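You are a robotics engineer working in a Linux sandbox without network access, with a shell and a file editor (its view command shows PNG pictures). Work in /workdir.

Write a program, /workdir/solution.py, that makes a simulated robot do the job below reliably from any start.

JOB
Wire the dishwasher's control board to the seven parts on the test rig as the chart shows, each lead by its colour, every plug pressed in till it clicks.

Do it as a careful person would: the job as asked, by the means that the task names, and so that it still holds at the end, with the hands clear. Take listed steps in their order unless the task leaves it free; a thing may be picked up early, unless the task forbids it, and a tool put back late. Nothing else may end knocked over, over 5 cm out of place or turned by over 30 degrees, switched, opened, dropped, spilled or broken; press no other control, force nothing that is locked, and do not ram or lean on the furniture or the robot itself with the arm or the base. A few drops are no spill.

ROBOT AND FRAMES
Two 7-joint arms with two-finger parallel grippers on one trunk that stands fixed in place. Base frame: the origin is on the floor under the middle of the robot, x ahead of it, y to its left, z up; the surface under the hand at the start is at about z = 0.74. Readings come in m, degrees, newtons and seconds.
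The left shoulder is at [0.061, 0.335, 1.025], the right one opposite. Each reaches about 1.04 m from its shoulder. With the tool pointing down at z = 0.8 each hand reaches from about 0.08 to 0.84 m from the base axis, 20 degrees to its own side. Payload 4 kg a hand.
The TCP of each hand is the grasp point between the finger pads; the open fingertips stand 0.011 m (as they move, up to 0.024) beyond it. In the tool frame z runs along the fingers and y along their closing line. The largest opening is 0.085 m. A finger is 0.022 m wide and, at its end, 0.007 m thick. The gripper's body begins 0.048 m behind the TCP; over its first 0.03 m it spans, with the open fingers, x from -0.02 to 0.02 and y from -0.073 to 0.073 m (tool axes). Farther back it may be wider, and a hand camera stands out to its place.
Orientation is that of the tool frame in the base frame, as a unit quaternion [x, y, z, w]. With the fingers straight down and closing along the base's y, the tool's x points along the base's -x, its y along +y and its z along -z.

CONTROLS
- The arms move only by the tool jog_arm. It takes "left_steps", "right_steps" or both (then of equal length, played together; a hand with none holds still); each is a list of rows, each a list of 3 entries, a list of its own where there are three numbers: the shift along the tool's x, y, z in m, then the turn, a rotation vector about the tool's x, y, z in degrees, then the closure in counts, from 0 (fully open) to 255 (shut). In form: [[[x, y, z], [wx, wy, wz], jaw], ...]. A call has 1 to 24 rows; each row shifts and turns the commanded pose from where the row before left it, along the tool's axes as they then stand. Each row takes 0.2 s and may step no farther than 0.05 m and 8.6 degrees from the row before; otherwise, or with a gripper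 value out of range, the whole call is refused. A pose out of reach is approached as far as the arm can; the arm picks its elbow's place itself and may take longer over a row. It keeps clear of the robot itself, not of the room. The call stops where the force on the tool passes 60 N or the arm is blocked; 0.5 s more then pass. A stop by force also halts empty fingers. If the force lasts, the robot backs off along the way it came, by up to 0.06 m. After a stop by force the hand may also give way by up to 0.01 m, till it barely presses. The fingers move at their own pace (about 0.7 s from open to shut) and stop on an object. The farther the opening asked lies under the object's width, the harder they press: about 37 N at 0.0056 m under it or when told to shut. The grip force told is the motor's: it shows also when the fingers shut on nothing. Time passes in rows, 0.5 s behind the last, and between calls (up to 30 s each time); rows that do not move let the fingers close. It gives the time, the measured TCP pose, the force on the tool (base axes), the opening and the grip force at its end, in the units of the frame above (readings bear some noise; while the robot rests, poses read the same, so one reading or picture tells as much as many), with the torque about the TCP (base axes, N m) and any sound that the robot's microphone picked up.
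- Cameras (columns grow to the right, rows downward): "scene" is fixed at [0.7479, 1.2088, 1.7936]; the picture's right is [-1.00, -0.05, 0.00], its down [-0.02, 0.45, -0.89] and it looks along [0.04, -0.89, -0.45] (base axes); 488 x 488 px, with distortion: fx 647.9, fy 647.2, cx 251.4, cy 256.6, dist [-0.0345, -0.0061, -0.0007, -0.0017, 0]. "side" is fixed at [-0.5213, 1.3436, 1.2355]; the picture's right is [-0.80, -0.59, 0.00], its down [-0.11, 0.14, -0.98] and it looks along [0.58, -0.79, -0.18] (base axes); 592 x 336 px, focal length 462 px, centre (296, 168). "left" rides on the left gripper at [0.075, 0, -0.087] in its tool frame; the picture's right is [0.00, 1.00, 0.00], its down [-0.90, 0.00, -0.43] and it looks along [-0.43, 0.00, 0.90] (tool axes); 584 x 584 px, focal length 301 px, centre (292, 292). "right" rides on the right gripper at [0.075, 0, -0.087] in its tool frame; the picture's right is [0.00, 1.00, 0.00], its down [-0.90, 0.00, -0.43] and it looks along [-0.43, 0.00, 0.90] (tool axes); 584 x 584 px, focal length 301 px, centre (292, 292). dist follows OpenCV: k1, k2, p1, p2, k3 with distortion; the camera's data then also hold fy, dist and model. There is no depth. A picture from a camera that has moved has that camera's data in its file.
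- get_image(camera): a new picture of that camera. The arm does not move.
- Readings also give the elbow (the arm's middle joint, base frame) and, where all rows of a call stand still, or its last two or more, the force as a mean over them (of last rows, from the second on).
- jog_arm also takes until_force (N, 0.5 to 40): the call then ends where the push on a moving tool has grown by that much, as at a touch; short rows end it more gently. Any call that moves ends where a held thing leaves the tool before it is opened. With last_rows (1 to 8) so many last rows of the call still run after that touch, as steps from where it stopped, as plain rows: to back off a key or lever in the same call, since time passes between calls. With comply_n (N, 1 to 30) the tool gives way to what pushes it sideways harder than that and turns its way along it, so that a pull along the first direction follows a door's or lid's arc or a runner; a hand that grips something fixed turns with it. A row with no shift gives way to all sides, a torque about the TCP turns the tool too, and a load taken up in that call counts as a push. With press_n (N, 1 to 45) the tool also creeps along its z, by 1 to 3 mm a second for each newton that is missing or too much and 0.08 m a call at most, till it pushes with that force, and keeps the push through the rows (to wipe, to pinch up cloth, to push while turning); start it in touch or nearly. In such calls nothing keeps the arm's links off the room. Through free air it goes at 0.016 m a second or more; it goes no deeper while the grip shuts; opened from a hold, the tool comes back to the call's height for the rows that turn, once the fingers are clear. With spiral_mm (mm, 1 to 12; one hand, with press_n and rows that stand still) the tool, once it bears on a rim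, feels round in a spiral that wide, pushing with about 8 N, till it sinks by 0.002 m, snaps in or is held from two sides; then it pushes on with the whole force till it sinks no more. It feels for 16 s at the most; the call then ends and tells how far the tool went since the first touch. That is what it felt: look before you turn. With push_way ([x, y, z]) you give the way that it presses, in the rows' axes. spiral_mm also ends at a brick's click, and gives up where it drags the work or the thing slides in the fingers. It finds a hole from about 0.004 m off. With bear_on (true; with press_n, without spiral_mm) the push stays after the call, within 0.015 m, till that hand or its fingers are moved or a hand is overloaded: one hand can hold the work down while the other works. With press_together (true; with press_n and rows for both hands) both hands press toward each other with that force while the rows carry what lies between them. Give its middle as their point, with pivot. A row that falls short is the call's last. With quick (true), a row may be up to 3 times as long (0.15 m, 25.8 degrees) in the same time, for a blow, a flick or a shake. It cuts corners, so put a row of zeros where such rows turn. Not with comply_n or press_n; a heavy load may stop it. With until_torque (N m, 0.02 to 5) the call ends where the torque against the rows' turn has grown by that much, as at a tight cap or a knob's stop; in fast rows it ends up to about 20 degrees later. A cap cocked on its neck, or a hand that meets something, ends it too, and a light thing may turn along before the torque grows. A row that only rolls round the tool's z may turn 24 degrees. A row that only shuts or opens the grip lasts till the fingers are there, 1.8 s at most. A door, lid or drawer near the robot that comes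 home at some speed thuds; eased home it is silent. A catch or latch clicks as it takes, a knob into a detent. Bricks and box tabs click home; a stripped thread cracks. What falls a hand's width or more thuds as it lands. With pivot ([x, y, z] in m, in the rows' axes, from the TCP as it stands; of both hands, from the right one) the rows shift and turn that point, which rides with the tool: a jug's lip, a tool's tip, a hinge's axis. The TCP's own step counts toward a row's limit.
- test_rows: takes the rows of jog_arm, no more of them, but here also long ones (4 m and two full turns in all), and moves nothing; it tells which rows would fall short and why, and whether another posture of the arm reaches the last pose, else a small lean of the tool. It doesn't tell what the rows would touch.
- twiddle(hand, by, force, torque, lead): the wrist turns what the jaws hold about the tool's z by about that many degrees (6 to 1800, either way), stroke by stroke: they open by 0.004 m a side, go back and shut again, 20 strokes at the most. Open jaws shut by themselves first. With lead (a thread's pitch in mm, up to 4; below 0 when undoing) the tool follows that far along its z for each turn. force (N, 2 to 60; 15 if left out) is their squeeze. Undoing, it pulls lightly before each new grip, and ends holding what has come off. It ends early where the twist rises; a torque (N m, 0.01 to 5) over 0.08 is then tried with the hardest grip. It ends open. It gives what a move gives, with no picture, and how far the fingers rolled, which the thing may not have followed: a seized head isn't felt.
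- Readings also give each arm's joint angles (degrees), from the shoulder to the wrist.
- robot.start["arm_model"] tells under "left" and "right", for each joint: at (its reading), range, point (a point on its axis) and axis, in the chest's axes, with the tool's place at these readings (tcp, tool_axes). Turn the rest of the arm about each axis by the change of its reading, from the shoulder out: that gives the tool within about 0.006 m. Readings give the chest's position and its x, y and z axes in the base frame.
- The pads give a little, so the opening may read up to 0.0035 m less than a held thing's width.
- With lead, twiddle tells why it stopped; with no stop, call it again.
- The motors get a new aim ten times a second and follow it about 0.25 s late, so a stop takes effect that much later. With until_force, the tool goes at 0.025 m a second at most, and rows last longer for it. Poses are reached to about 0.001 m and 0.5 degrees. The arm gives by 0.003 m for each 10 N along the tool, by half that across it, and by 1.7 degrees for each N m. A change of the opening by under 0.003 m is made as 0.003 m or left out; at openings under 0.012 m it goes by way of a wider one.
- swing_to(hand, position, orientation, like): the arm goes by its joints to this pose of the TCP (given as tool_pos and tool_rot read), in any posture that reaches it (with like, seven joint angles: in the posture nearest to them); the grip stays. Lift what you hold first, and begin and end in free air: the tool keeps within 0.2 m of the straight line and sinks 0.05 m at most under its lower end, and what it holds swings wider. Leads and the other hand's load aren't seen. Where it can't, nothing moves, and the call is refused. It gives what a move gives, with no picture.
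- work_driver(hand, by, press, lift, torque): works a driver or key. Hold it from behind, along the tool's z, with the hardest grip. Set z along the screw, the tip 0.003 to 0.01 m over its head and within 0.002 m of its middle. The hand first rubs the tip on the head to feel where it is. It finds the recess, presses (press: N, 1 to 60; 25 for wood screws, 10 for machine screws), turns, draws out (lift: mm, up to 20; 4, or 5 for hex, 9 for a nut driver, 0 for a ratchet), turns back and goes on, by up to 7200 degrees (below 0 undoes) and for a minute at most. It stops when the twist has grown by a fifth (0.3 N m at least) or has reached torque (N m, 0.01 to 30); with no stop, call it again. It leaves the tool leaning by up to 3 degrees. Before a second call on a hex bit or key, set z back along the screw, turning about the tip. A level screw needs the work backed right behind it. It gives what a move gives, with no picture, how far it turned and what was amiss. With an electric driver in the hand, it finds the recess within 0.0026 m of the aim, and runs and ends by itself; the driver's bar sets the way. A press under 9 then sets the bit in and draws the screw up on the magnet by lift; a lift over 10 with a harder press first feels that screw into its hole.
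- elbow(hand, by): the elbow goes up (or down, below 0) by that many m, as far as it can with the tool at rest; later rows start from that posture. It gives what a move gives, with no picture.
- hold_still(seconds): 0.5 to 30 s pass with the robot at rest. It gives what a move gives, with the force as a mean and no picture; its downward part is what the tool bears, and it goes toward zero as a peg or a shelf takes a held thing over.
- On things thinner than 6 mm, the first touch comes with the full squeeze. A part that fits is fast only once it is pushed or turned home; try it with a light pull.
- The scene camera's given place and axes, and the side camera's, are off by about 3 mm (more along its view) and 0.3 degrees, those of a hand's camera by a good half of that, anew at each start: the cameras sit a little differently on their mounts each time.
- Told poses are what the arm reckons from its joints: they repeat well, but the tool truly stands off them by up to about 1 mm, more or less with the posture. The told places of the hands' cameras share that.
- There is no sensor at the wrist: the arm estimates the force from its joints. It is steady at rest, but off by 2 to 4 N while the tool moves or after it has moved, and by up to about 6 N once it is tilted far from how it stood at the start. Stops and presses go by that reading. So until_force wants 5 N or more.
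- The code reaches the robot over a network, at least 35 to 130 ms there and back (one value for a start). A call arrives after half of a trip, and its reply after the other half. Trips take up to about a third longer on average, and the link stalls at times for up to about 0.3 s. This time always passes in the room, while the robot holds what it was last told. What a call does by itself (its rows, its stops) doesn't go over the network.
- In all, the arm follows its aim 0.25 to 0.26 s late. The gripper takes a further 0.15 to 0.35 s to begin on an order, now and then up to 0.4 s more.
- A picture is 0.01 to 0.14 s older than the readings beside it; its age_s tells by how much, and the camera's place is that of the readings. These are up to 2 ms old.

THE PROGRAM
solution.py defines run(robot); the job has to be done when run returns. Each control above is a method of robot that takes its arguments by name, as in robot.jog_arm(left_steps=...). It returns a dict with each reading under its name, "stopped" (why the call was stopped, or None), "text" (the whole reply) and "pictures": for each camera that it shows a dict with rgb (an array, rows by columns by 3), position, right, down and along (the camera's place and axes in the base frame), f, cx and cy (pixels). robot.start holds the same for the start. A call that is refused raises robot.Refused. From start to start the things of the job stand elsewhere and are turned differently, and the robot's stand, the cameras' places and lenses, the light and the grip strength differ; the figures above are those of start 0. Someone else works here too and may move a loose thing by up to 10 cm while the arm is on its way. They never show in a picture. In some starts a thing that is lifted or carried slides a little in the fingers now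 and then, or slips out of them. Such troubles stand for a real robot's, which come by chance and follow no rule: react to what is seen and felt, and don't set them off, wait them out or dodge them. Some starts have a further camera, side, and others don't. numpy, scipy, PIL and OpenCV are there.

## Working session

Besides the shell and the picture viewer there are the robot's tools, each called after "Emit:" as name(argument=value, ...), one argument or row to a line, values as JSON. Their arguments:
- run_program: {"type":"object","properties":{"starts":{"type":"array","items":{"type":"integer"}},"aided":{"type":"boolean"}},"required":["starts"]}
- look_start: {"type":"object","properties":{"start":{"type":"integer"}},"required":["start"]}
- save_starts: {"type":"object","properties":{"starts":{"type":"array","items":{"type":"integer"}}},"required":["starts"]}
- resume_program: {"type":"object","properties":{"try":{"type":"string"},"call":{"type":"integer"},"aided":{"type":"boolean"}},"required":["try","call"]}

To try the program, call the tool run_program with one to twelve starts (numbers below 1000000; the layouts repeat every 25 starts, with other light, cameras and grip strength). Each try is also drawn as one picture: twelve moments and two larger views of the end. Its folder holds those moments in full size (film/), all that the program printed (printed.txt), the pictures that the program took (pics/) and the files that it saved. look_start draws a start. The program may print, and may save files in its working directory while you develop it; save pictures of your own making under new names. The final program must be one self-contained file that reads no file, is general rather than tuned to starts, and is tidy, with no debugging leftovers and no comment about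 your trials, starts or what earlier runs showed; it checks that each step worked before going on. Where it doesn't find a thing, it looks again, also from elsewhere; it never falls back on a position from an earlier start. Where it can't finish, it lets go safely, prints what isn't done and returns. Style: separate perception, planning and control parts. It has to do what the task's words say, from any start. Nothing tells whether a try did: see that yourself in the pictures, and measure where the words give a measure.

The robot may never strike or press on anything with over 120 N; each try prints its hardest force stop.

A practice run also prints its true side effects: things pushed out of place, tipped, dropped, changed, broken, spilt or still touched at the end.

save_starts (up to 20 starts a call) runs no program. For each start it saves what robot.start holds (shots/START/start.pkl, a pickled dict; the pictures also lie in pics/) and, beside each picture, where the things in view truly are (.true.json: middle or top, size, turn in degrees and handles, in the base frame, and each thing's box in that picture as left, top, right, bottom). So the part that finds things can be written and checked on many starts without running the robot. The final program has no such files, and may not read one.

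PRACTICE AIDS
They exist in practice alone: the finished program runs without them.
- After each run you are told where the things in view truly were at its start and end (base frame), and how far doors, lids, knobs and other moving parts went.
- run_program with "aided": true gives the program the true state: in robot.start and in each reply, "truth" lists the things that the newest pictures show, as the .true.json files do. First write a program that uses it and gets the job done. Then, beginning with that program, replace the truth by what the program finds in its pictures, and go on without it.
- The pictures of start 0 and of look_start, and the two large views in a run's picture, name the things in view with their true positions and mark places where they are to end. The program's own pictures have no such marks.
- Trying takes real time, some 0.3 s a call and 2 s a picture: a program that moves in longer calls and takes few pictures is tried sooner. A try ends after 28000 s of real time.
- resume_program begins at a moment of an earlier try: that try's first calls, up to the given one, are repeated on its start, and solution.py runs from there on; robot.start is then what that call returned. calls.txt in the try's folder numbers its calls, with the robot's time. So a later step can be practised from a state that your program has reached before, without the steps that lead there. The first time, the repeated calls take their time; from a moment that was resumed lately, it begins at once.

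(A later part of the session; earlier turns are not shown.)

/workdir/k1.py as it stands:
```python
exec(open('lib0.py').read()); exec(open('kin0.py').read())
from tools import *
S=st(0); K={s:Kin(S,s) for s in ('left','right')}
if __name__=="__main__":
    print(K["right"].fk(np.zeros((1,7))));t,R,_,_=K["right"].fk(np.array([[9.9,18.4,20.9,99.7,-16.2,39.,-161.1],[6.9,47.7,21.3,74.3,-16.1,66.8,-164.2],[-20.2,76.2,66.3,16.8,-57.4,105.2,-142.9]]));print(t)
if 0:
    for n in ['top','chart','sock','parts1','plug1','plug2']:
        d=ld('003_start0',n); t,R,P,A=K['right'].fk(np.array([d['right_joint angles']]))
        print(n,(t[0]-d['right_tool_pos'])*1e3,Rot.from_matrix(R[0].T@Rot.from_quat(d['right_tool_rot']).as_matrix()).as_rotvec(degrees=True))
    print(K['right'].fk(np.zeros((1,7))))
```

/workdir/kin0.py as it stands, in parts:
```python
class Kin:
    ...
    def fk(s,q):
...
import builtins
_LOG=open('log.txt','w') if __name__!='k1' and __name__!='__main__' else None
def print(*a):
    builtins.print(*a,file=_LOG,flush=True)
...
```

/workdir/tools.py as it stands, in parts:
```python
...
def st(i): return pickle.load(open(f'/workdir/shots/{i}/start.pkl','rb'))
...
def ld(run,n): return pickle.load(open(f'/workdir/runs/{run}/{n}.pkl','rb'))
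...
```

View /workdir/v/a.png

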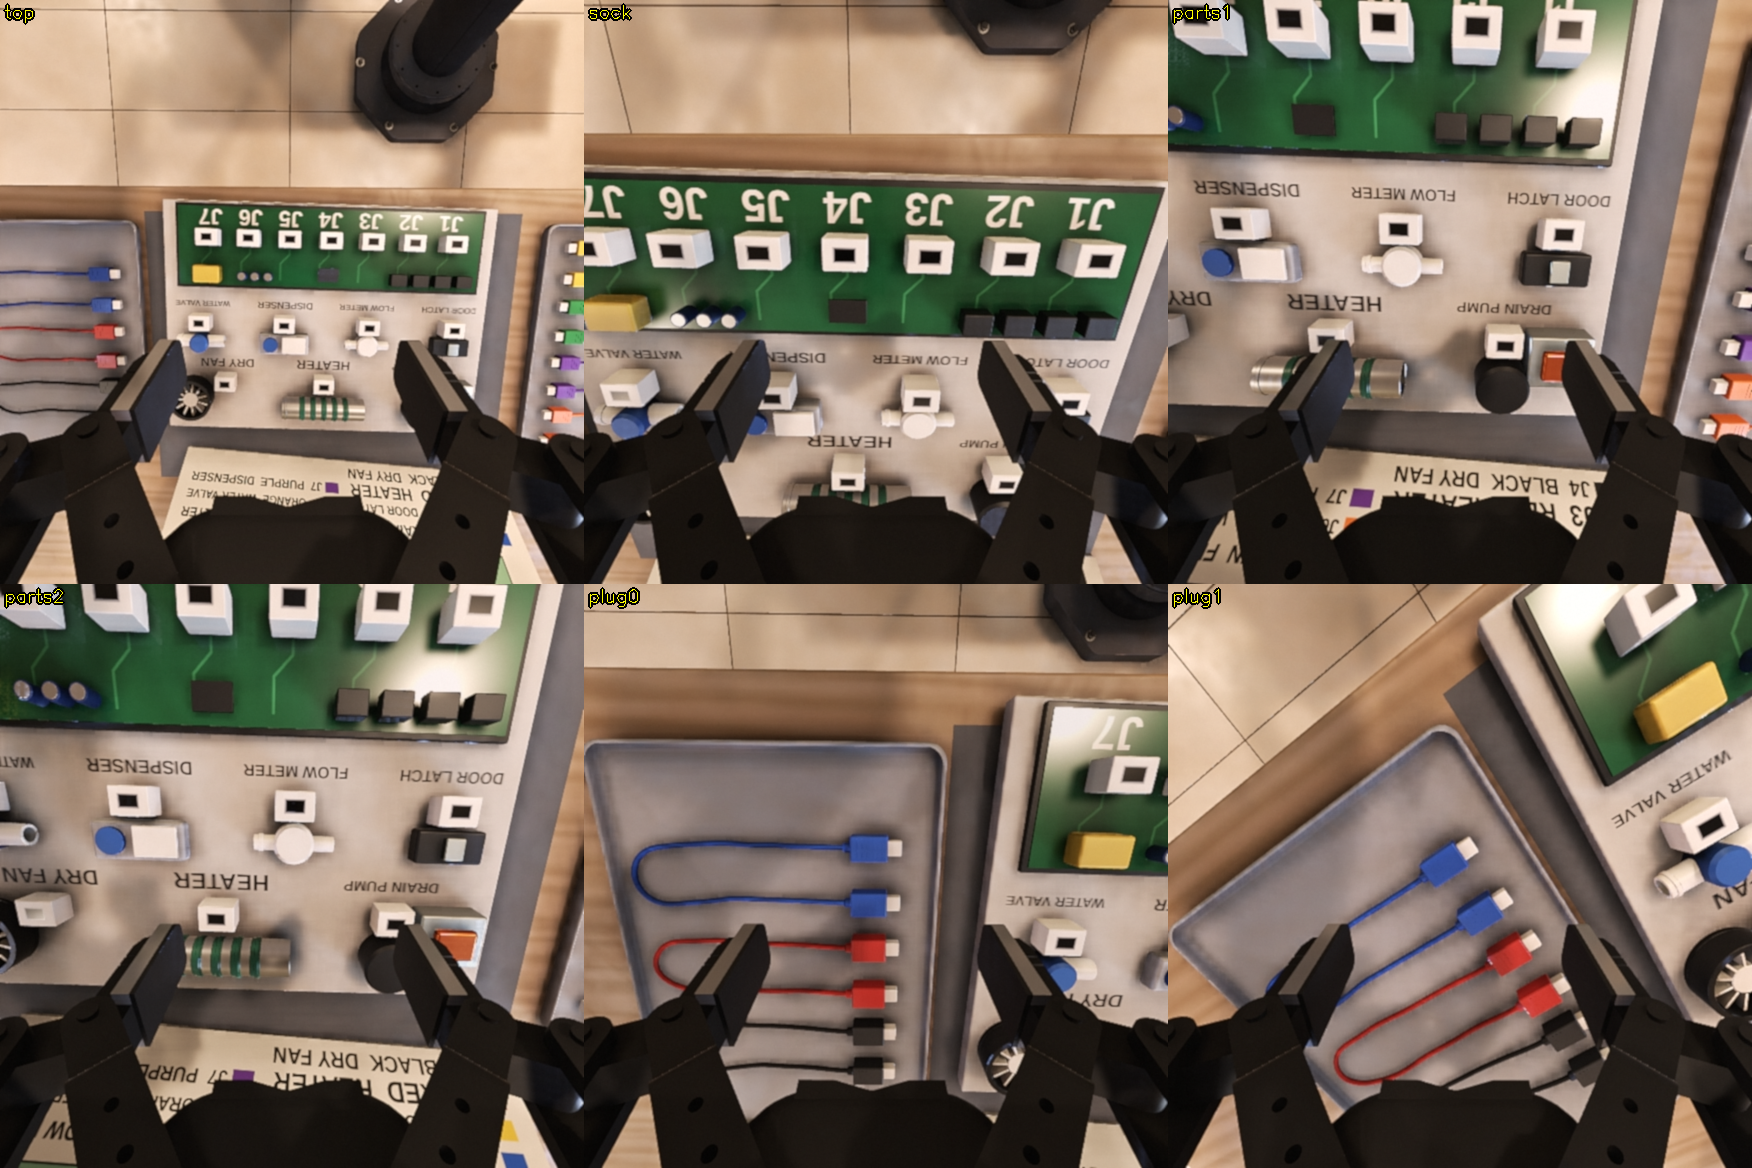

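View /workdir/v/b.png

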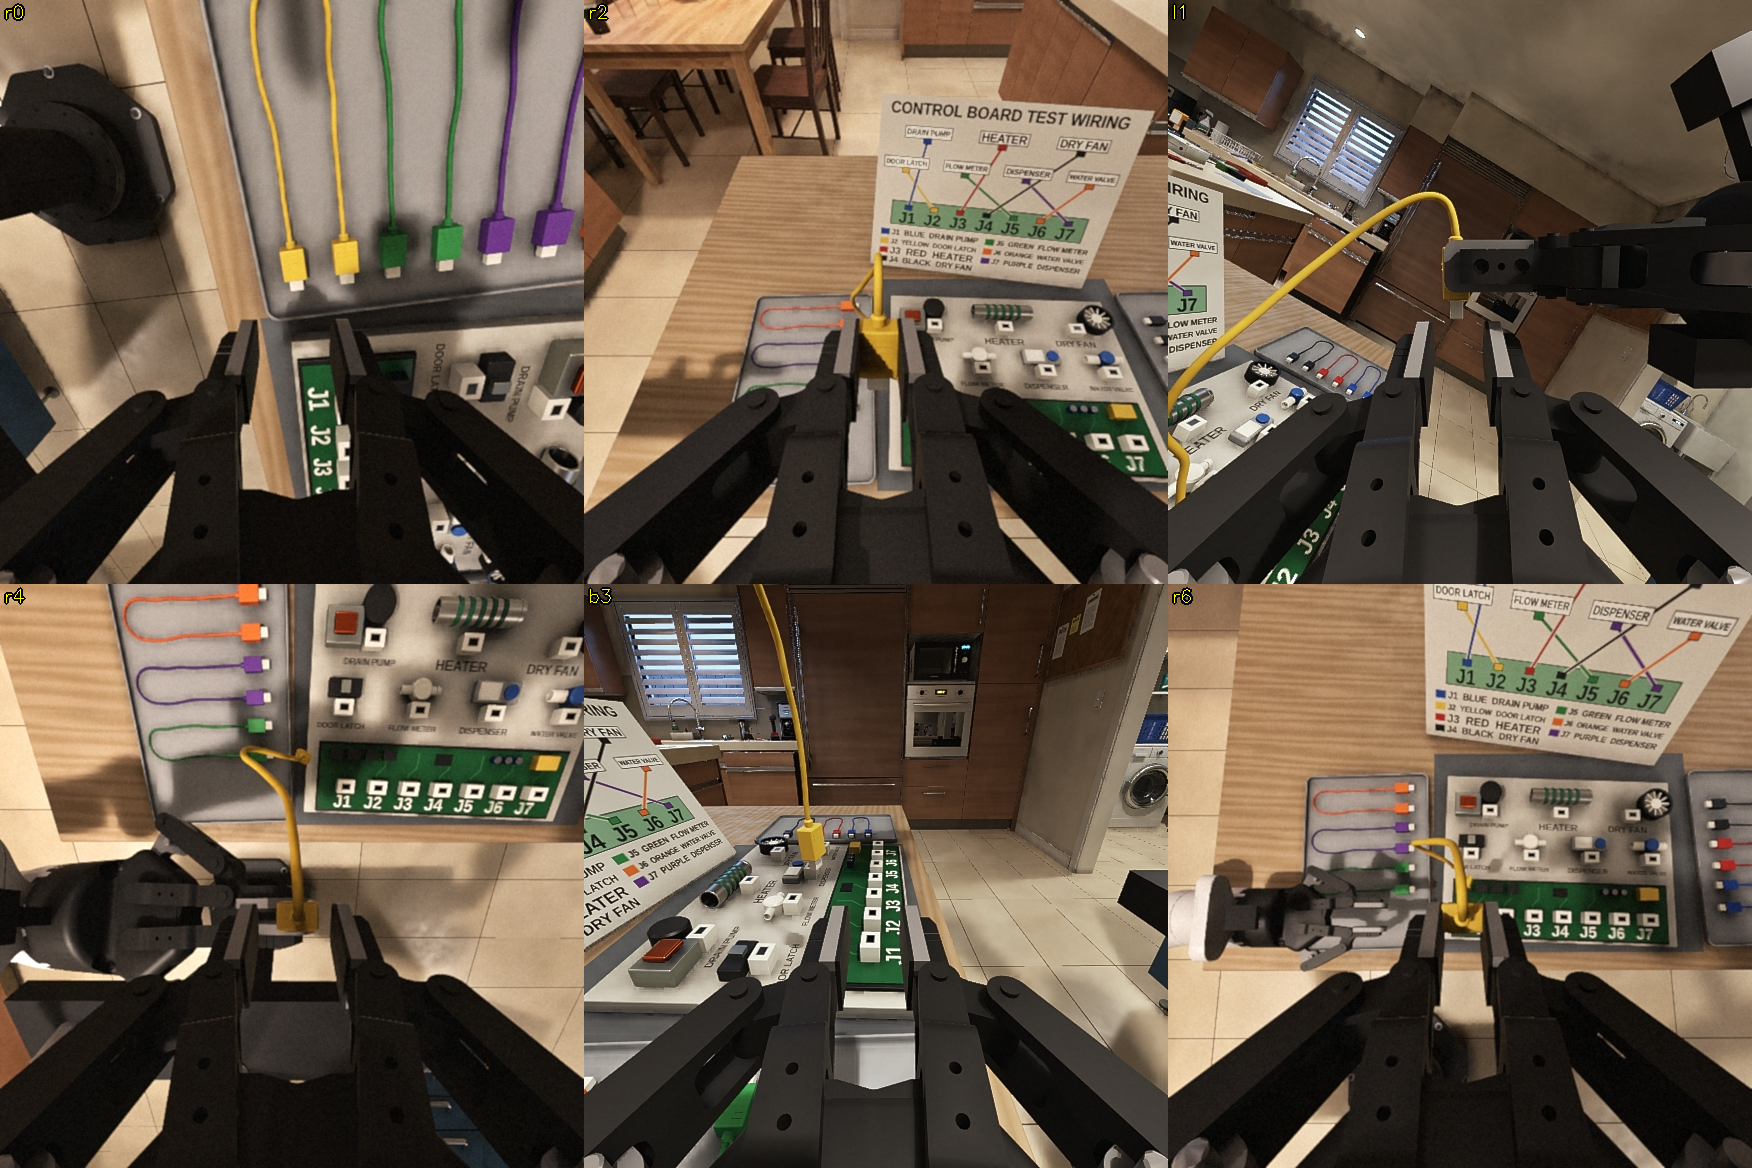

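```bash
cd /workdir && python3 - <<'E'
from tools import *
from scipy.spatial.transform import Rotation as Rot
np.set_printoptions(precision=3,suppress=True,linewidth=200)
for i in list(range(25)):
    s=st(i); o=[]
    for h in ('left','right'):
        c=s['pictures'][h]; R=Rot.from_quat(s[h+'_tool_rot']).as_matrix()
        o+= [np.array(s[h+'_tool_pos']), np.round(s[h+'_joint angles']).astype(int)]
    print(i,*o,(R.T@(c['position']-np.array(s['right_tool_pos'])))*1e3,round(c['f'],1),c['cx'],np.array(s['chest position']))
print(c.keys()); print(s.keys()); print(np.array(s['arm_model']['right']['range']).T)
d=ld('008_start2','r0'); print([t['name'] for t in d['truth']]); print(d['truth'][0])
E
cat /workdir/runs/008_start2/calls.txt | head -12 | cut -c1-200
```

```text
0 [0.5   0.51  1.054] [   9   28   53   77  -22   85 -138] [ 0.508 -0.554  1.018] [  -5   30   36   76  -18   79 -139] [ 75.075  -0.2   -87.35 ] 301.3 292.0 [-0.    -0.     1.025]
1 [0.499 0.509 1.05 ] [   2   25   39   78  -16   82 -144] [ 0.444 -0.522  1.085] [   1   18   40   81  -12   85 -142] [ 75.2  -0.1 -87.5] 301.3 292.0 [ 0.    -0.     1.025]
2 [0.375 0.022 1.055] [ 27  20 -25  82   9  80 128] [ 0.464 -0.386  1.093] [  36   19   63   84  -17   87 -154] [ 75.1  -0.1 -87.9] 301.3 292.0 [0.    0.    1.025]
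3 [0.376 0.008 1.001] [ 45  22  -1  88   0  70 134] [ 0.478 -0.506  1.043] [   6   23   43   83  -16   80 -142] [ 75.3    -0.251 -87.6  ] 301.3 292.0 [0.    0.    1.025]
4 [0.5   0.511 1.026] [   6   28   45   81  -19   79 -140] [ 0.469 -0.415  1.011] [  26   22   54   94  -18   73 -149] [ 75.      0.075 -87.3  ] 301.3 292.0 [0.    0.    1.025]
5 [0.499 0.513 1.026] [   5   27   44   81  -19   79 -140] [ 0.426 -0.412  1.059] [  34   13   59   95  -12   78 -153] [ 75.2   0.3 -87.3] 301.3 292.0 [ 0.    -0.     1.025]
6 [ 0.542 -0.036  1.078] [ 33  46 -15  33  11 102 139] [ 0.471 -0.553  1.05 ] [  -3   25   41   79  -16   82 -137] [ 75.101   0.25  -87.2  ] 301.3 292.0 [ 0.    -0.     1.025]
7 [0.54  0.058 1.091] [ 23  36 -15  50   9  96 146] [ 0.498 -0.49   1.014] [  10   27   47   84  -20   77 -141] [ 74.725  -0.1   -87.55 ] 301.3 292.0 [ 0.    -0.     1.025]
8 [0.542 0.045 1.091] [ 22  38 -21  47  13  97 143] [ 0.493 -0.468  1.033] [  18   27   56   84  -23   81 -141] [ 74.9   0.3 -87.5] 301.3 292.0 [0.    0.    1.025]
9 [0.375 0.019 1.   ] [ 41  21  -5  90   2  70 134] [ 0.398 -0.465  1.093] [  12    8   40   91   -5   83 -152] [ 75.    0.1 -87.6] 301.3 292.0 [ 0.    -0.     1.025]
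10 [0.457 0.059 1.012] [ 22  26 -19  80   9  75 138] [ 0.471 -0.414  1.004] [  27   23   55   95  -20   73 -148] [ 74.999  -0.375 -87.401] 301.3 292.0 [-0.    -0.     1.025]
11 [0.457 0.053 0.984] [ 24  28 -17  83   8  70 138] [ 0.501 -0.509  0.984] [   4   29   41   86  -19   72 -140] [ 74.5   0.  -87.4] 301.3 292.0 [-0.    -0.     1.025]
12 [0.376 0.005 0.995] [ 43  22  -4  88   2  70 133] [ 0.509 -0.489  0.995] [   9   30   47   85  -22   75 -141] [ 74.7    -0.051 -87.5  ] 301.3 292.0 [-0.    -0.     1.025]
13 [0.376 0.013 1.049] [ 40  20  -7  82   2  78 133] [ 0.453 -0.433  1.088] [  28   18   59   86  -15   85 -149] [ 74.725   0.1   -87.45 ] 301.3 292.0 [-0.    -0.     1.025]
14 [0.54  0.066 1.083] [ 18  36 -23  53  13  94 143] [ 0.431 -0.45   1.068] [  27   15   59   91  -13   81 -147] [ 75.201   0.175 -87.201] 301.3 292.0 [-0.     0.     1.025]
15 [0.376 0.008 0.989] [ 42  22  -4  89   2  68 133] [ 0.41  -0.474  1.09 ] [  18   11   50   90   -8   83 -147] [ 75.1   0.2 -87.3] 301.3 292.0 [ 0.    -0.     1.025]
16 [0.502 0.505 1.045] [   9   28   51   78  -22   83 -139] [ 0.564 -0.531  0.988] [   0   38   43   71  -25   80 -140] [ 75.125  -0.05  -87.55 ] 301.3 292.0 [ 0.    -0.     1.025]
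17 [0.376 0.011 1.029] [ 42  20  -4  85   2  75 133] [ 0.462 -0.42   1.073] [  36   24   73   87  -23   86 -143] [ 75.1    0.05 -87.6 ] 301.3 292.0 [0.    0.    1.025]
18 [0.503 0.502 1.014] [   8   29   48   83  -22   78 -140] [ 0.491 -0.486  1.093] [  13   25   53   74  -20   90 -142] [ 75.1   0.  -87.5] 301.3 292.0 [ 0.    -0.     1.025]
19 [0.376 0.005 1.015] [ 42  21  -5  86   2  73 133] [ 0.46  -0.426  1.065] [  28   19   58   88  -16   82 -149] [ 75.126   0.3   -87.15 ] 301.3 292.0 [-0.    -0.     1.025]
20 [0.5   0.511 1.083] [   6   26   48   72  -19   89 -141] [ 0.532 -0.538  0.988] [   0   34   42   77  -23   77 -138] [ 74.925  -0.15  -87.65 ] 301.3 292.0 [ 0.    -0.     1.025]
21 [0.54  0.058 1.073] [ 19  36 -22  53  13  93 143] [ 0.426 -0.491  1.094] [  11   14   46   85  -10   85 -145] [ 75.1    0.15 -87.5 ] 301.3 292.0 [-0.     0.     1.025]
22 [0.502 0.503 0.993] [   5   28   42   85  -19   74 -141] [ 0.532 -0.532  0.988] [  -3   33   35   77  -19   76 -142] [ 75.     -0.475 -87.599] 301.3 292.0 [ 0.    -0.     1.025]
23 [0.499 0.511 1.028] [   2   26   38   81  -16   79 -143] [ 0.454 -0.45   1.094] [  32   24   75   84  -23   90 -138] [ 75.425   0.025 -87.451] 301.3 292.0 [-0.    -0.     1.025]
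24 [0.514 0.475 1.03 ] [  18   32   63   81  -29   84 -137] [ 0.466 -0.591  1.012] [ -16   26   26   81  -11   76 -137] [ 75.275  -0.1   -87.45 ] 301.3 292.0 [-0.     0.     1.025]
dict_keys(['position', 'right', 'down', 'along', 'f', 'cx', 'cy', 'age_s', 'rgb'])
dict_keys(['stopped', 'text', 'time_s', 'left_tool_pos', 'left_tool_rot', 'left_wrist_force', 'left_wrist_torque', 'left_finger_gap', 'left_gripper_force', 'left_joint angles', 'left_elbow', 'right_tool_pos', 'right_tool_rot', 'right_wrist_force', 'right_wrist_torque', 'right_finger_gap', 'right_gripper_force', 'right_joint angles', 'right_elbow', 'chest position', 'chest axes', 'pictures', 'arm_model'])
[[-175. -126. -175.    2. -175. -117. -175.]
 [ 175.  126.  175.  145.  175.  117.  175.]]
['yellow harness lead', 'yellow harness plug', 'yellow harness plug', 'blue harness lead', 'blue harness plug', 'blue harness plug', 'green harness lead', 'green harness plug', 'green harness plug', 'red harness lead', 'red harness plug', 'red harness plug', 'purple harness lead', 'purple harness plug', 'purple harness plug', 'black harness lead']
{'name': 'yellow harness lead', 'centre': [0.591, -0.009, 0.747], 'corners': [[0.574, -0.085, 0.75], [0.612, -0.084, 0.75], [0.604, 0.054, 0.746], [0.575, 0.053, 0.746]], 'top_z': 0.75}
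1 9.9 s swing_to
2 20.0 s swing_to
3 21.6 s jog_arm
4 21.7 s get_image
5 22.9 s jog_arm
6 25.2 s jog_arm
7 26.0 s jog_arm
8 27.4 s jog_arm
9 27.4 s get_image
10 28.8 s jog_arm
11 32.6 s jog_arm
12 32.7 s get_image
```

```bash
mkdir -p /workdir/src && cd /workdir && cat > src/a_base.py <<'E'
import cv2
import numpy as np
from scipy.spatial.transform import Rotation

# ======================================================================================
# Geometry
# ======================================================================================

X, Y, Z = np.eye(3)


def turn(vector):
    """Rotation matrix (or matrices) of rotation vectors in degrees."""
    return Rotation.from_rotvec(vector, degrees=True).as_matrix()


def rotvec(matrix):
    return Rotation.from_matrix(matrix).as_rotvec(degrees=True)


def unit(v):
    return v / np.linalg.norm(v, axis=-1, keepdims=True)


class Pose:
    """A frame: origin p and axes R (as columns)."""

    def __init__(self, p=(0, 0, 0), R=np.eye(3)):
        self.p, self.R = np.array(p, float), np.array(R, float)

    def __matmul__(self, other):
        return Pose(self.p + self.R @ other.p, self.R @ other.R)

    def inv(self):
        return Pose(-self.R.T @ self.p, self.R.T)

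    def apply(self, points):
        return np.asarray(points) @ self.R.T + self.p

    def shifted(self, by):
        """The frame moved along the base's axes."""
        return Pose(self.p + by, self.R)

    def along(self, by):
        """The frame moved along its own axes."""
        return Pose(self.apply(by), self.R)

    def distance(self, other):
        return np.linalg.norm(self.p - other.p)

    def angle(self, other):
        return np.linalg.norm(rotvec(self.R.T @ other.R))
E
cat > src/control0.py <<'E'

class Trouble(Exception):
    """A step did not work."""


class Hand:
    """The latest readings of one arm, and the closure last asked of it."""

    def __init__(self, side):
        self.side, self.jaw = side, 0

    def read(self, reply):
        s = self.side
        self.pose = Pose(reply[s + "_tool_pos"], Rotation.from_quat(reply[s + "_tool_rot"]).as_matrix())
        self.gap = reply[s + "_finger_gap"]
        self.force = np.array(reply[s + "_wrist_force"])
        self.joints = np.array(reply[s + "_joint angles"])


class Arms:
    def __init__(self, robot):
        self.robot = robot
        self.left, self.right = Hand("left"), Hand("right")
        self.note(robot.start)

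    def note(self, reply):
        self.left.read(reply)
        self.right.read(reply)
        self.reply = reply
        return reply

    def rows(self, ways, step, swivel):
        rows = {hand: [] for hand in ways}
        at = {hand: hand.pose for hand in ways}
        for goals in zip(*ways.values()):
            count = max(max(at[h].distance(g) / step, at[h].angle(g) / swivel) for h, g in zip(ways, goals))
            count = max(1, int(np.ceil(count)))
            for hand, goal in zip(ways, goals):
                R, shift = at[hand].R, (goal.p - at[hand].p) / count
                twist = rotvec(R.T @ goal.R) / count
                for _ in range(count):
                    rows[hand].append([(R.T @ shift).tolist(), twist.tolist(), hand.jaw])
                    R = R @ turn(twist)
                at[hand] = goal
        return rows

    def move(self, ways, step=0.04, swivel=7.5, **options):
        rows = self.rows(ways, step, swivel)
        for first in range(0, len(next(iter(rows.values()))), 24):
            steps = {hand.side + "_steps": r[first:first + 24] for hand, r in rows.items()}
            if self.note(self.robot.jog_arm(**steps, **options))["stopped"]:
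                break
        for h,w in ways.items():
            log('  mv',h.side[0],w[-1].p.round(3),'err',((h.pose.p-w[-1].p)*1e3).round(1),round(h.pose.angle(w[-1]),1),'q',h.joints.astype(int),'f',h.force,'gap',h.gap,'t',self.reply['time_s'],snd(self.reply))
        return self.reply

    def grip(self, hand, jaw):
        hand.jaw = jaw
        self.note(self.robot.jog_arm(**{hand.side + "_steps": [[[0, 0, 0], [0, 0, 0], jaw]]}))
        log('  grip',hand.side[0],jaw,hand.gap,self.left.force,self.right.force,snd(self.reply))
E
cat > src/dev.py <<'E'
import pickle, builtins, os
np.set_printoptions(precision=4, suppress=True, linewidth=200)
_LOG=None
def log(*a):
    global _LOG
    if __name__ in ('__main__','off'): return
    if _LOG is None: _LOG=open('log.txt','w')
    builtins.print(*a,file=_LOG,flush=True)
def snd(rep): return ' | '.join([l for l in rep['text'].split('\n') if l and l!='taken' and not l.startswith(('left_','right_','chest','time_s','right joints','left joints'))])[:300]
_N=[0]
def dump(name,rep,arms,**kw):
    d=dict(rep); d.update({k:v for k,v in arms.reply.items() if k.startswith(('left_','right_','time'))}); d.update(kw); d['jaws']=(arms.left.jaw,arms.right.jaw)
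    d['pictures']={k:dict(v,rgb=cv2.imencode('.png',v['rgb'])[1]) for k,v in d['pictures'].items()}
    pickle.dump(d,open(name+'.pkl','wb'))
E
cat > e6.py <<'E'
CAM=Pose([0.075,0,-0.087])
PINS=turn([180,0,0]); WORK=PINS@turn([0,33,0]); TOP=PINS
def cam_at(c,R): return Pose(c,R)@CAM.inv()
def leftR(P,psi):
    t,w,n=P.T; s,c=np.sin(np.radians(psi)),np.cos(np.radians(psi))
    z=c*w-s*n; x=-c*n-s*w
    return np.array([x,np.cross(z,x),z]).T
def lean(pose,reach=0.71):
    sh=np.array([0.061,-0.335,1.025]); ax=unit(np.cross(Z,sh-pose.p))
    for a in range(0,40):
        R=turn(ax*a)@pose.R
        if np.linalg.norm(pose.p-0.31*R[:,2]-sh)<reach: break
    return Pose(pose.p,R)
def run(robot):
    A=Arms(robot); L,R=A.left,A.right
    def look(n,c='right'): dump(n,robot.get_image(camera=c),A)
    dump('start',robot.start,A)
    try:
        A.note(robot.swing_to(hand='left',position=[0.56,0.1,1.05],orientation=Rotation.from_matrix(leftR(PINS,0)).as_quat().tolist(),like=[-40,66,-58,93,132,-58,-54]))
        log('swing',L.joints,A.reply['time_s'],snd(A.reply)); look('l0','left')
    except robot.Refused as e: log('REFUSED',e)
    A.move({R:[Pose([0.5,-0.42,1.08],turn([0,0,100])@TOP if 0 else turn([0,0,-100])@TOP),cam_at([0.60,-0.39,1.22],WORK)]},swivel=8.4); look('ov')
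    A.move({R:[cam_at([0.62,-0.33,0.99],WORK)]}); look('rig0')
    A.move({R:[cam_at([0.62,-0.46,0.99],WORK)]}); look('rig1')
    R.jaw=165
    A.move({R:[Pose([0.63,-0.66,0.88],turn([0,0,-90])@TOP)]}); look('rt0')
    A.move({R:[lean(Pose([0.74,-0.66,0.84],turn([0,0,-90])@TOP))]}); look('rt1')
    A.move({R:[Pose([0.62,-0.62,1.1],turn([0,0,-60])@TOP@turn([0,20,0])),Pose([0.6,-0.15,1.12],PINS@turn([0,60,0]))]})
    A.move({R:[Pose([0.61,-0.1,0.87],turn([0,0,90])@TOP)]}); look('lt0')
    A.move({R:[lean(Pose([0.72,-0.1,0.85],turn([0,0,90])@TOP))]}); look('lt1')
    A.move({R:[lean(Pose([0.80,-0.1,0.84],turn([0,0,90])@TOP))]}); look('lt2')
E
python3 - <<'E'
import numpy as np
from scipy.spatial.transform import Rotation as Rot
exec(open('/workdir/k1.py').read().split('if __name__')[0].replace("_LOG=open('log.txt','w') if __name__!='k1' and __name__!='__main__' else None","_LOG=None"))
import builtins; print=builtins.print
s=st(0); q=np.array([s['right_joint angles']]); 
for d in (0,80,160):
    t,R,_,_=K['right'].fk(q+np.array([0,0,0,0,0,0,d])); print(d,R[0][:,0].round(2))
E
```

```text
0 [-1.  0.  0.]
80 [-0.18 -0.98  0.  ]
160 [ 0.94 -0.34 -0.  ]
```

```bash
cd /workdir && cat src/a_base.py src/dev.py src/control0.py e6.py > solution.py && cat >> tools.py <<'E'
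def ldp(run,n):
    d=ld(run,n)
    for k,v in d['pictures'].items():
        if v['rgb'].ndim<3: v['rgb']=cv2.imdecode(v['rgb'],1)
    return d
def picp(run,n,cam=None):
    d=ldp(run,n)['pictures']; return d[cam] if cam else list(d.values())[0]
E
```

```text
(no output)
```

Emit:
run_program(
  starts=[0,1,5,6,9,11,16,19,22,24],
  aided=true,
)

```text
start 0: the program ran to its end; ended at 35 s after 19 calls; force stops 0; side effects: none; picture: runs/009_start0/film.png
truly, at the start (base frame, m): yellow harness lead middle [0.6, 0.013, 0.747]; yellow harness plug middle [0.581, -0.083, 0.75], turned -99.0 degrees; yellow harness plug middle [0.619, -0.083, 0.75], turned -88.0 degrees; blue harness lead middle [0.635, -0.754, 0.747]; blue harness plug middle [0.616, -0.658, 0.75], turned -90.0 degrees; blue harness plug middle [0.654, -0.658, 0.75], turned -92.0 degrees; green harness lead middle [0.672, 0.012, 0.747]; green harness plug middle [0.653, -0.084, 0.75], turned -93.0 degrees; green harness plug middle [0.691, -0.084, 0.75], turned -96.0 degrees; red harness lead middle [0.707, -0.753, 0.747]; red harness plug middle [0.688, -0.658, 0.75], turned -88.0 degrees; red harness plug middle [0.726, -0.658, 0.75], turned -87.0 degrees; purple harness lead middle [0.744, 0.012, 0.747]; purple harness plug middle [0.725, -0.084, 0.75], turned -99.0 degrees; purple harness plug middle [0.763, -0.084, 0.75], turned -88.0 degrees; black harness lead middle [0.779, -0.754, 0.747]
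truly, at the end (base frame, m): yellow harness lead middle [0.6, 0.013, 0.747]; yellow harness plug middle [0.581, -0.083, 0.75], turned -99.0 degrees; yellow harness plug middle [0.619, -0.083, 0.75], turned -88.0 degrees; blue harness lead middle [0.635, -0.754, 0.747]; blue harness plug middle [0.616, -0.658, 0.75], turned -90.0 degrees; blue harness plug middle [0.654, -0.658, 0.75], turned -92.0 degrees; green harness lead middle [0.672, 0.012, 0.747]; green harness plug middle [0.653, -0.084, 0.75], turned -93.0 degrees; green harness plug middle [0.691, -0.084, 0.75], turned -96.0 degrees; red harness lead middle [0.707, -0.753, 0.747]; red harness plug middle [0.688, -0.658, 0.75], turned -88.0 degrees; red harness plug middle [0.726, -0.658, 0.75], turned -87.0 degrees; purple harness lead middle [0.744, 0.012, 0.747]; purple harness plug middle [0.725, -0.084, 0.75], turned -99.0 degrees; purple harness plug middle [0.763, -0.084, 0.75], turned -88.0 degrees; black harness lead middle [0.779, -0.754, 0.747]

start 1: the program ran to its end; ended at 42 s after 19 calls; force stops 0; side effects: none; picture: runs/009_start1/film.png
truly, at the start (base frame, m): yellow harness lead middle [0.607, 0.036, 0.747]; yellow harness plug middle [0.575, -0.056, 0.75], turned -106.0 degrees; yellow harness plug middle [0.613, -0.062, 0.75], turned -96.0 degrees; blue harness lead middle [0.645, -0.782, 0.747]; blue harness plug middle [0.613, -0.69, 0.75], turned -82.0 degrees; blue harness plug middle [0.651, -0.685, 0.75], turned -84.0 degrees; green harness lead middle [0.678, 0.026, 0.747]; green harness plug middle [0.647, -0.066, 0.75], turned -101.0 degrees; green harness plug middle [0.684, -0.071, 0.75], turned -103.0 degrees; red harness lead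 middle [0.716, -0.773, 0.747]; red harness plug middle [0.685, -0.681, 0.75], turned -81.0 degrees; red harness plug middle [0.722, -0.676, 0.75], turned -80.0 degrees; purple harness lead middle [0.749, 0.017, 0.747]; purple harness plug middle [0.718, -0.076, 0.75], turned -106.0 degrees; purple harness plug middle [0.756, -0.081, 0.75], turned -96.0 degrees; black harness lead middle [0.787, -0.764, 0.747]
truly, at the end (base frame, m): yellow harness lead middle [0.607, 0.036, 0.747]; yellow harness plug middle [0.575, -0.056, 0.75], turned -106.0 degrees; yellow harness plug middle [0.613, -0.062, 0.75], turned -96.0 degrees; blue harness lead middle [0.645, -0.782, 0.747]; blue harness plug middle [0.613, -0.69, 0.75], turned -82.0 degrees; blue harness plug middle [0.651, -0.685, 0.75], turned -84.0 degrees; green harness lead middle [0.678, 0.026, 0.747]; green harness plug middle [0.647, -0.066, 0.75], turned -101.0 degrees; green harness plug middle [0.684, -0.071, 0.75], turned -103.0 degrees; red harness lead middle [0.716, -0.773, 0.747]; red harness plug middle [0.685, -0.681, 0.75], turned -81.0 degrees; red harness plug middle [0.722, -0.676, 0.75], turned -80.0 degrees; purple harness lead middle [0.749, 0.017, 0.747]; purple harness plug middle [0.718, -0.076, 0.75], turned -106.0 degrees; purple harness plug middle [0.756, -0.081, 0.75], turned -96.0 degrees; black harness lead middle [0.787, -0.764, 0.747]

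start 5: the program ran to its end; ended at 35 s after 19 calls; force stops 0; side effects: none; picture: runs/009_start5/film.png
truly, at the start (base frame, m): yellow harness lead middle [0.595, 0.001, 0.747]; yellow harness plug middle [0.581, -0.096, 0.75], turned -96.0 degrees; yellow harness plug middle [0.619, -0.094, 0.75], turned -86.0 degrees; blue harness lead middle [0.641, -0.757, 0.747]; blue harness plug middle [0.616, -0.662, 0.75], turned -86.0 degrees; blue harness plug middle [0.654, -0.66, 0.75], turned -88.0 degrees; green harness lead middle [0.667, 0.004, 0.747]; green harness plug middle [0.653, -0.093, 0.75], turned -90.0 degrees; green harness plug middle [0.691, -0.091, 0.75], turned -93.0 degrees; red harness lead middle [0.712, -0.753, 0.747]; purple harness lead middle [0.739, 0.007, 0.747]; purple harness plug middle [0.725, -0.09, 0.75], turned -96.0 degrees; purple harness plug middle [0.763, -0.088, 0.75], turned -86.0 degrees; black harness lead middle [0.785, -0.749, 0.747]; orange harness lead middle [0.811, 0.01, 0.747]; orange harness plug middle [0.797, -0.087, 0.75], turned -96.0 degrees
truly, at the end (base frame, m): yellow harness lead middle [0.595, 0.001, 0.747]; yellow harness plug middle [0.581, -0.096, 0.75], turned -96.0 degrees; yellow harness plug middle [0.619, -0.094, 0.75], turned -86.0 degrees; blue harness lead middle [0.641, -0.757, 0.747]; blue harness plug middle [0.616, -0.662, 0.75], turned -86.0 degrees; blue harness plug middle [0.654, -0.66, 0.75], turned -88.0 degrees; green harness lead middle [0.667, 0.004, 0.747]; green harness plug middle [0.653, -0.093, 0.75], turned -90.0 degrees; green harness plug middle [0.691, -0.091, 0.75], turned -93.0 degrees; red harness lead middle [0.712, -0.753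, 0.747]; red harness plug middle [0.688, -0.658, 0.75], turned -85.0 degrees; red harness plug middle [0.726, -0.656, 0.75], turned -84.0 degrees; purple harness lead middle [0.739, 0.007, 0.747]; purple harness plug middle [0.725, -0.09, 0.75], turned -96.0 degrees; purple harness plug middle [0.763, -0.088, 0.75], turned -86.0 degrees; black harness lead middle [0.785, -0.749, 0.747]

start 6: the program ran to its end; ended at 39 s after 19 calls; force stops 0; side effects: none; picture: runs/009_start6/film.png
truly, at the start (base frame, m): yellow harness lead middle [0.597, -0.017, 0.747]; yellow harness plug middle [0.578, -0.113, 0.75], turned -98.0 degrees; yellow harness plug middle [0.616, -0.113, 0.75], turned -88.0 degrees; blue harness lead middle [0.635, -0.754, 0.747]; blue harness plug middle [0.616, -0.658, 0.75], turned -90.0 degrees; blue harness plug middle [0.654, -0.658, 0.75], turned -92.0 degrees; green harness lead middle [0.669, -0.017, 0.747]; green harness plug middle [0.65, -0.113, 0.75], turned -93.0 degrees; green harness plug middle [0.688, -0.112, 0.75], turned -96.0 degrees; red harness lead middle [0.707, -0.753, 0.747]; red harness plug middle [0.688, -0.658, 0.75], turned -88.0 degrees; red harness plug middle [0.726, -0.658, 0.75], turned -87.0 degrees; purple harness lead middle [0.741, -0.016, 0.747]; purple harness plug middle [0.722, -0.112, 0.75], turned -98.0 degrees; purple harness plug middle [0.76, -0.112, 0.75], turned -88.0 degrees; black harness lead middle [0.779, -0.754, 0.747]
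truly, at the end (base frame, m): yellow harness lead middle [0.597, -0.017, 0.747]; yellow harness plug middle [0.578, -0.113, 0.75], turned -98.0 degrees; yellow harness plug middle [0.616, -0.113, 0.75], turned -88.0 degrees; blue harness lead middle [0.635, -0.754, 0.747]; blue harness plug middle [0.616, -0.658, 0.75], turned -90.0 degrees; blue harness plug middle [0.654, -0.658, 0.75], turned -92.0 degrees; green harness lead middle [0.669, -0.017, 0.747]; green harness plug middle [0.65, -0.113, 0.75], turned -93.0 degrees; green harness plug middle [0.688, -0.112, 0.75], turned -96.0 degrees; red harness lead middle [0.707, -0.753, 0.747]; red harness plug middle [0.688, -0.658, 0.75], turned -88.0 degrees; red harness plug middle [0.726, -0.658, 0.75], turned -87.0 degrees; purple harness lead middle [0.741, -0.016, 0.747]; purple harness plug middle [0.722, -0.112, 0.75], turned -98.0 degrees; purple harness plug middle [0.76, -0.112, 0.75], turned -88.0 degrees; black harness lead middle [0.779, -0.754, 0.747]

start 9: the program ran to its end; ended at 36 s after 19 calls; force stops 0; side effects: none; picture: runs/009_start9/film.png
truly, at the start (base frame, m): yellow harness lead middle [0.599, -0.007, 0.747]; yellow harness plug middle [0.58, -0.103, 0.75], turned -98.0 degrees; yellow harness plug middle [0.618, -0.103, 0.75], turned -89.0 degrees; blue harness lead middle [0.63, -0.762, 0.747]; blue harness plug middle [0.614, -0.666, 0.75], turned -91.0 degrees; blue harness plug middle [0.652, -0.667, 0.75], turned -93.0 degrees; green harness lead middle [0.671, -0.007, 0.747]; green harness plug middle [0.652, -0.103, 0.75], turned -92.0 degrees; green harness plug middle [0.69, -0.103, 0.75], turned -96.0 degrees; red harness lead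 middle [0.702, -0.764, 0.747]; red harness plug middle [0.686, -0.668, 0.75], turned -90.0 degrees; red harness plug middle [0.724, -0.669, 0.75], turned -89.0 degrees; purple harness lead middle [0.743, -0.007, 0.747]; purple harness plug middle [0.724, -0.103, 0.75], turned -98.0 degrees; purple harness plug middle [0.762, -0.103, 0.75], turned -89.0 degrees; black harness lead middle [0.774, -0.766, 0.747]
truly, at the end (base frame, m): yellow harness lead middle [0.599, -0.007, 0.747]; yellow harness plug middle [0.58, -0.103, 0.75], turned -98.0 degrees; yellow harness plug middle [0.618, -0.103, 0.75], turned -89.0 degrees; blue harness lead middle [0.63, -0.762, 0.747]; blue harness plug middle [0.614, -0.666, 0.75], turned -91.0 degrees; blue harness plug middle [0.652, -0.667, 0.75], turned -93.0 degrees; green harness lead middle [0.671, -0.007, 0.747]; green harness plug middle [0.652, -0.103, 0.75], turned -92.0 degrees; green harness plug middle [0.69, -0.103, 0.75], turned -96.0 degrees; red harness lead middle [0.702, -0.764, 0.747]; red harness plug middle [0.686, -0.668, 0.75], turned -90.0 degrees; red harness plug middle [0.724, -0.669, 0.75], turned -89.0 degrees; purple harness lead middle [0.743, -0.007, 0.747]; purple harness plug middle [0.724, -0.103, 0.75], turned -98.0 degrees; purple harness plug middle [0.762, -0.103, 0.75], turned -89.0 degrees; black harness lead middle [0.774, -0.766, 0.747]

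start 11: the program ran to its end; ended at 36 s after 19 calls; force stops 0; side effects: none; picture: runs/009_start11/film.png
truly, at the start (base frame, m): yellow harness lead middle [0.588, -0.007, 0.747]; yellow harness plug middle [0.574, -0.103, 0.75], turned -95.0 degrees; yellow harness plug middle [0.612, -0.101, 0.75], turned -85.0 degrees; blue harness lead middle [0.637, -0.77, 0.747]; blue harness plug middle [0.618, -0.674, 0.75], turned -90.0 degrees; blue harness plug middle [0.656, -0.674, 0.75], turned -91.0 degrees; green harness lead middle [0.66, -0.003, 0.747]; green harness plug middle [0.646, -0.099, 0.75], turned -90.0 degrees; green harness plug middle [0.684, -0.097, 0.75], turned -93.0 degrees; red harness lead middle [0.709, -0.769, 0.747]; red harness plug middle [0.69, -0.674, 0.75], turned -88.0 degrees; red harness plug middle [0.728, -0.674, 0.75], turned -87.0 degrees; purple harness lead middle [0.732, 0.001, 0.747]; purple harness plug middle [0.718, -0.095, 0.75], turned -95.0 degrees; purple harness plug middle [0.756, -0.093, 0.75], turned -85.0 degrees; black harness lead middle [0.781, -0.77, 0.747]
truly, at the end (base frame, m): yellow harness lead middle [0.588, -0.007, 0.747]; yellow harness plug middle [0.574, -0.103, 0.75], turned -95.0 degrees; yellow harness plug middle [0.612, -0.101, 0.75], turned -85.0 degrees; blue harness lead middle [0.637, -0.77, 0.747]; blue harness plug middle [0.618, -0.674, 0.75], turned -90.0 degrees; blue harness plug middle [0.656, -0.674, 0.75], turned -91.0 degrees; green harness lead middle [0.66, -0.003, 0.747]; green harness plug middle [0.646, -0.099, 0.75], turned -90.0 degrees; green harness plug middle [0.684, -0.097, 0.75], turned -93.0 degrees; red harness lead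 middle [0.709, -0.769, 0.747]; red harness plug middle [0.69, -0.674, 0.75], turned -88.0 degrees; red harness plug middle [0.728, -0.674, 0.75], turned -87.0 degrees; purple harness lead middle [0.732, 0.001, 0.747]; purple harness plug middle [0.718, -0.095, 0.75], turned -95.0 degrees; purple harness plug middle [0.756, -0.093, 0.75], turned -85.0 degrees; black harness lead middle [0.781, -0.77, 0.747]

start 16: the program ran to its end; ended at 37 s after 19 calls; force stops 0; side effects: none; picture: runs/009_start16/film.png
truly, at the start (base frame, m): yellow harness lead middle [0.599, -0.007, 0.747]; yellow harness plug middle [0.58, -0.103, 0.75], turned -98.0 degrees; yellow harness plug middle [0.618, -0.103, 0.75], turned -89.0 degrees; blue harness lead middle [0.63, -0.779, 0.747]; blue harness plug middle [0.615, -0.682, 0.75], turned -92.0 degrees; blue harness plug middle [0.653, -0.684, 0.75], turned -94.0 degrees; green harness lead middle [0.671, -0.007, 0.747]; green harness plug middle [0.652, -0.103, 0.75], turned -92.0 degrees; green harness plug middle [0.69, -0.103, 0.75], turned -96.0 degrees; red harness lead middle [0.701, -0.782, 0.747]; red harness plug middle [0.687, -0.685, 0.75], turned -91.0 degrees; purple harness lead middle [0.743, -0.007, 0.747]; purple harness plug middle [0.724, -0.103, 0.75], turned -98.0 degrees; purple harness plug middle [0.762, -0.103, 0.75], turned -89.0 degrees; black harness lead middle [0.774, -0.785, 0.747]; black harness plug middle [0.759, -0.689, 0.75], turned -97.0 degrees
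truly, at the end (base frame, m): yellow harness lead middle [0.599, -0.007, 0.747]; yellow harness plug middle [0.58, -0.103, 0.75], turned -98.0 degrees; yellow harness plug middle [0.618, -0.103, 0.75], turned -89.0 degrees; blue harness lead middle [0.63, -0.779, 0.747]; blue harness plug middle [0.615, -0.682, 0.75], turned -92.0 degrees; blue harness plug middle [0.653, -0.684, 0.75], turned -94.0 degrees; green harness lead middle [0.671, -0.007, 0.747]; green harness plug middle [0.652, -0.103, 0.75], turned -92.0 degrees; green harness plug middle [0.69, -0.103, 0.75], turned -96.0 degrees; red harness lead middle [0.701, -0.782, 0.747]; red harness plug middle [0.687, -0.685, 0.75], turned -91.0 degrees; red harness plug middle [0.725, -0.687, 0.75], turned -90.0 degrees; purple harness lead middle [0.743, -0.007, 0.747]; purple harness plug middle [0.724, -0.103, 0.75], turned -98.0 degrees; purple harness plug middle [0.762, -0.103, 0.75], turned -89.0 degrees; black harness lead middle [0.774, -0.785, 0.747]

start 19: the program ran to its end; ended at 36 s after 19 calls; force stops 0; side effects: none; picture: runs/009_start19/film.png
truly, at the start (base frame, m): yellow harness lead middle [0.592, -0.006, 0.747]; yellow harness plug middle [0.582, -0.103, 0.75], turned -93.0 degrees; yellow harness plug middle [0.62, -0.099, 0.75], turned -83.0 degrees; blue harness lead middle [0.634, -0.789, 0.747]; blue harness plug middle [0.617, -0.693, 0.75], turned -91.0 degrees; blue harness plug middle [0.655, -0.694, 0.75], turned -93.0 degrees; green harness lead middle [0.664, 0.001, 0.747]; green harness plug middle [0.654, -0.096, 0.75], turned -88.0 degrees; green harness plug middle [0.692, -0.093, 0.75], turned -91.0 degrees; red harness lead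 middle [0.706, -0.79, 0.747]; red harness plug middle [0.689, -0.694, 0.75], turned -89.0 degrees; red harness plug middle [0.727, -0.695, 0.75], turned -88.0 degrees; purple harness lead middle [0.736, 0.007, 0.747]; purple harness plug middle [0.725, -0.09, 0.75], turned -93.0 degrees; purple harness plug middle [0.763, -0.087, 0.75], turned -83.0 degrees; black harness lead middle [0.778, -0.792, 0.747]
truly, at the end (base frame, m): yellow harness lead middle [0.592, -0.006, 0.747]; yellow harness plug middle [0.582, -0.103, 0.75], turned -93.0 degrees; yellow harness plug middle [0.62, -0.099, 0.75], turned -83.0 degrees; blue harness lead middle [0.634, -0.789, 0.747]; blue harness plug middle [0.617, -0.693, 0.75], turned -91.0 degrees; blue harness plug middle [0.655, -0.694, 0.75], turned -93.0 degrees; green harness lead middle [0.664, 0.001, 0.747]; green harness plug middle [0.654, -0.096, 0.75], turned -88.0 degrees; green harness plug middle [0.692, -0.093, 0.75], turned -91.0 degrees; red harness lead middle [0.706, -0.79, 0.747]; red harness plug middle [0.689, -0.694, 0.75], turned -89.0 degrees; red harness plug middle [0.727, -0.695, 0.75], turned -88.0 degrees; purple harness lead middle [0.736, 0.007, 0.747]; purple harness plug middle [0.725, -0.09, 0.75], turned -93.0 degrees; purple harness plug middle [0.763, -0.087, 0.75], turned -83.0 degrees; black harness lead middle [0.778, -0.792, 0.747]

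start 22: the program ran to its end; ended at 37 s after 19 calls; force stops 0; side effects: none; picture: runs/009_start22/film.png
truly, at the start (base frame, m): yellow harness lead middle [0.599, -0.007, 0.747]; yellow harness plug middle [0.58, -0.103, 0.75], turned -98.0 degrees; yellow harness plug middle [0.618, -0.103, 0.75], turned -89.0 degrees; blue harness lead middle [0.628, -0.781, 0.747]; blue harness plug middle [0.613, -0.684, 0.75], turned -92.0 degrees; blue harness plug middle [0.651, -0.686, 0.75], turned -94.0 degrees; green harness lead middle [0.671, -0.007, 0.747]; green harness plug middle [0.652, -0.103, 0.75], turned -92.0 degrees; green harness plug middle [0.69, -0.103, 0.75], turned -96.0 degrees; red harness lead middle [0.699, -0.784, 0.747]; red harness plug middle [0.685, -0.688, 0.75], turned -91.0 degrees; red harness plug middle [0.723, -0.689, 0.75], turned -90.0 degrees; purple harness lead middle [0.743, -0.007, 0.747]; purple harness plug middle [0.724, -0.103, 0.75], turned -98.0 degrees; purple harness plug middle [0.762, -0.103, 0.75], turned -89.0 degrees; black harness lead middle [0.771, -0.787, 0.747]
truly, at the end (base frame, m): yellow harness lead middle [0.599, -0.007, 0.747]; yellow harness plug middle [0.58, -0.103, 0.75], turned -98.0 degrees; yellow harness plug middle [0.618, -0.103, 0.75], turned -89.0 degrees; blue harness lead middle [0.628, -0.781, 0.747]; blue harness plug middle [0.613, -0.684, 0.75], turned -92.0 degrees; blue harness plug middle [0.651, -0.686, 0.75], turned -94.0 degrees; green harness lead middle [0.671, -0.007, 0.747]; green harness plug middle [0.652, -0.103, 0.75], turned -92.0 degrees; green harness plug middle [0.69, -0.103, 0.75], turned -96.0 degrees; red harness lead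 middle [0.699, -0.784, 0.747]; red harness plug middle [0.685, -0.688, 0.75], turned -91.0 degrees; red harness plug middle [0.723, -0.689, 0.75], turned -90.0 degrees; purple harness lead middle [0.743, -0.007, 0.747]; purple harness plug middle [0.724, -0.103, 0.75], turned -98.0 degrees; purple harness plug middle [0.762, -0.103, 0.75], turned -89.0 degrees; black harness lead middle [0.771, -0.787, 0.747]

start 24: the program ran to its end; ended at 36 s after 19 calls; force stops 0; side effects: none; picture: runs/009_start24/film.png
truly, at the start (base frame, m): yellow harness lead middle [0.594, -0.068, 0.747]; yellow harness plug middle [0.576, -0.164, 0.75], turned -98.0 degrees; yellow harness plug middle [0.614, -0.164, 0.75], turned -88.0 degrees; blue harness lead middle [0.632, -0.825, 0.747]; blue harness plug middle [0.613, -0.729, 0.75], turned -90.0 degrees; blue harness plug middle [0.651, -0.729, 0.75], turned -92.0 degrees; green harness lead middle [0.666, -0.068, 0.747]; green harness plug middle [0.648, -0.164, 0.75], turned -92.0 degrees; green harness plug middle [0.686, -0.163, 0.75], turned -95.0 degrees; red harness lead middle [0.703, -0.825, 0.747]; red harness plug middle [0.685, -0.729, 0.75], turned -88.0 degrees; red harness plug middle [0.723, -0.729, 0.75], turned -88.0 degrees; purple harness lead middle [0.738, -0.067, 0.747]; purple harness plug middle [0.72, -0.163, 0.75], turned -98.0 degrees; purple harness plug middle [0.758, -0.163, 0.75], turned -88.0 degrees; black harness lead middle [0.776, -0.825, 0.747]
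truly, at the end (base frame, m): yellow harness lead middle [0.594, -0.068, 0.747]; yellow harness plug middle [0.576, -0.164, 0.75], turned -98.0 degrees; yellow harness plug middle [0.614, -0.164, 0.75], turned -88.0 degrees; blue harness lead middle [0.632, -0.825, 0.747]; blue harness plug middle [0.613, -0.729, 0.75], turned -90.0 degrees; blue harness plug middle [0.651, -0.729, 0.75], turned -92.0 degrees; green harness lead middle [0.666, -0.068, 0.747]; green harness plug middle [0.648, -0.164, 0.75], turned -92.0 degrees; green harness plug middle [0.686, -0.163, 0.75], turned -95.0 degrees; red harness lead middle [0.703, -0.825, 0.747]; red harness plug middle [0.685, -0.729, 0.75], turned -88.0 degrees; red harness plug middle [0.723, -0.729, 0.75], turned -88.0 degrees; purple harness lead middle [0.738, -0.067, 0.747]; purple harness plug middle [0.72, -0.163, 0.75], turned -98.0 degrees; purple harness plug middle [0.758, -0.163, 0.75], turned -88.0 degrees; black harness lead middle [0.776, -0.825, 0.747]
```

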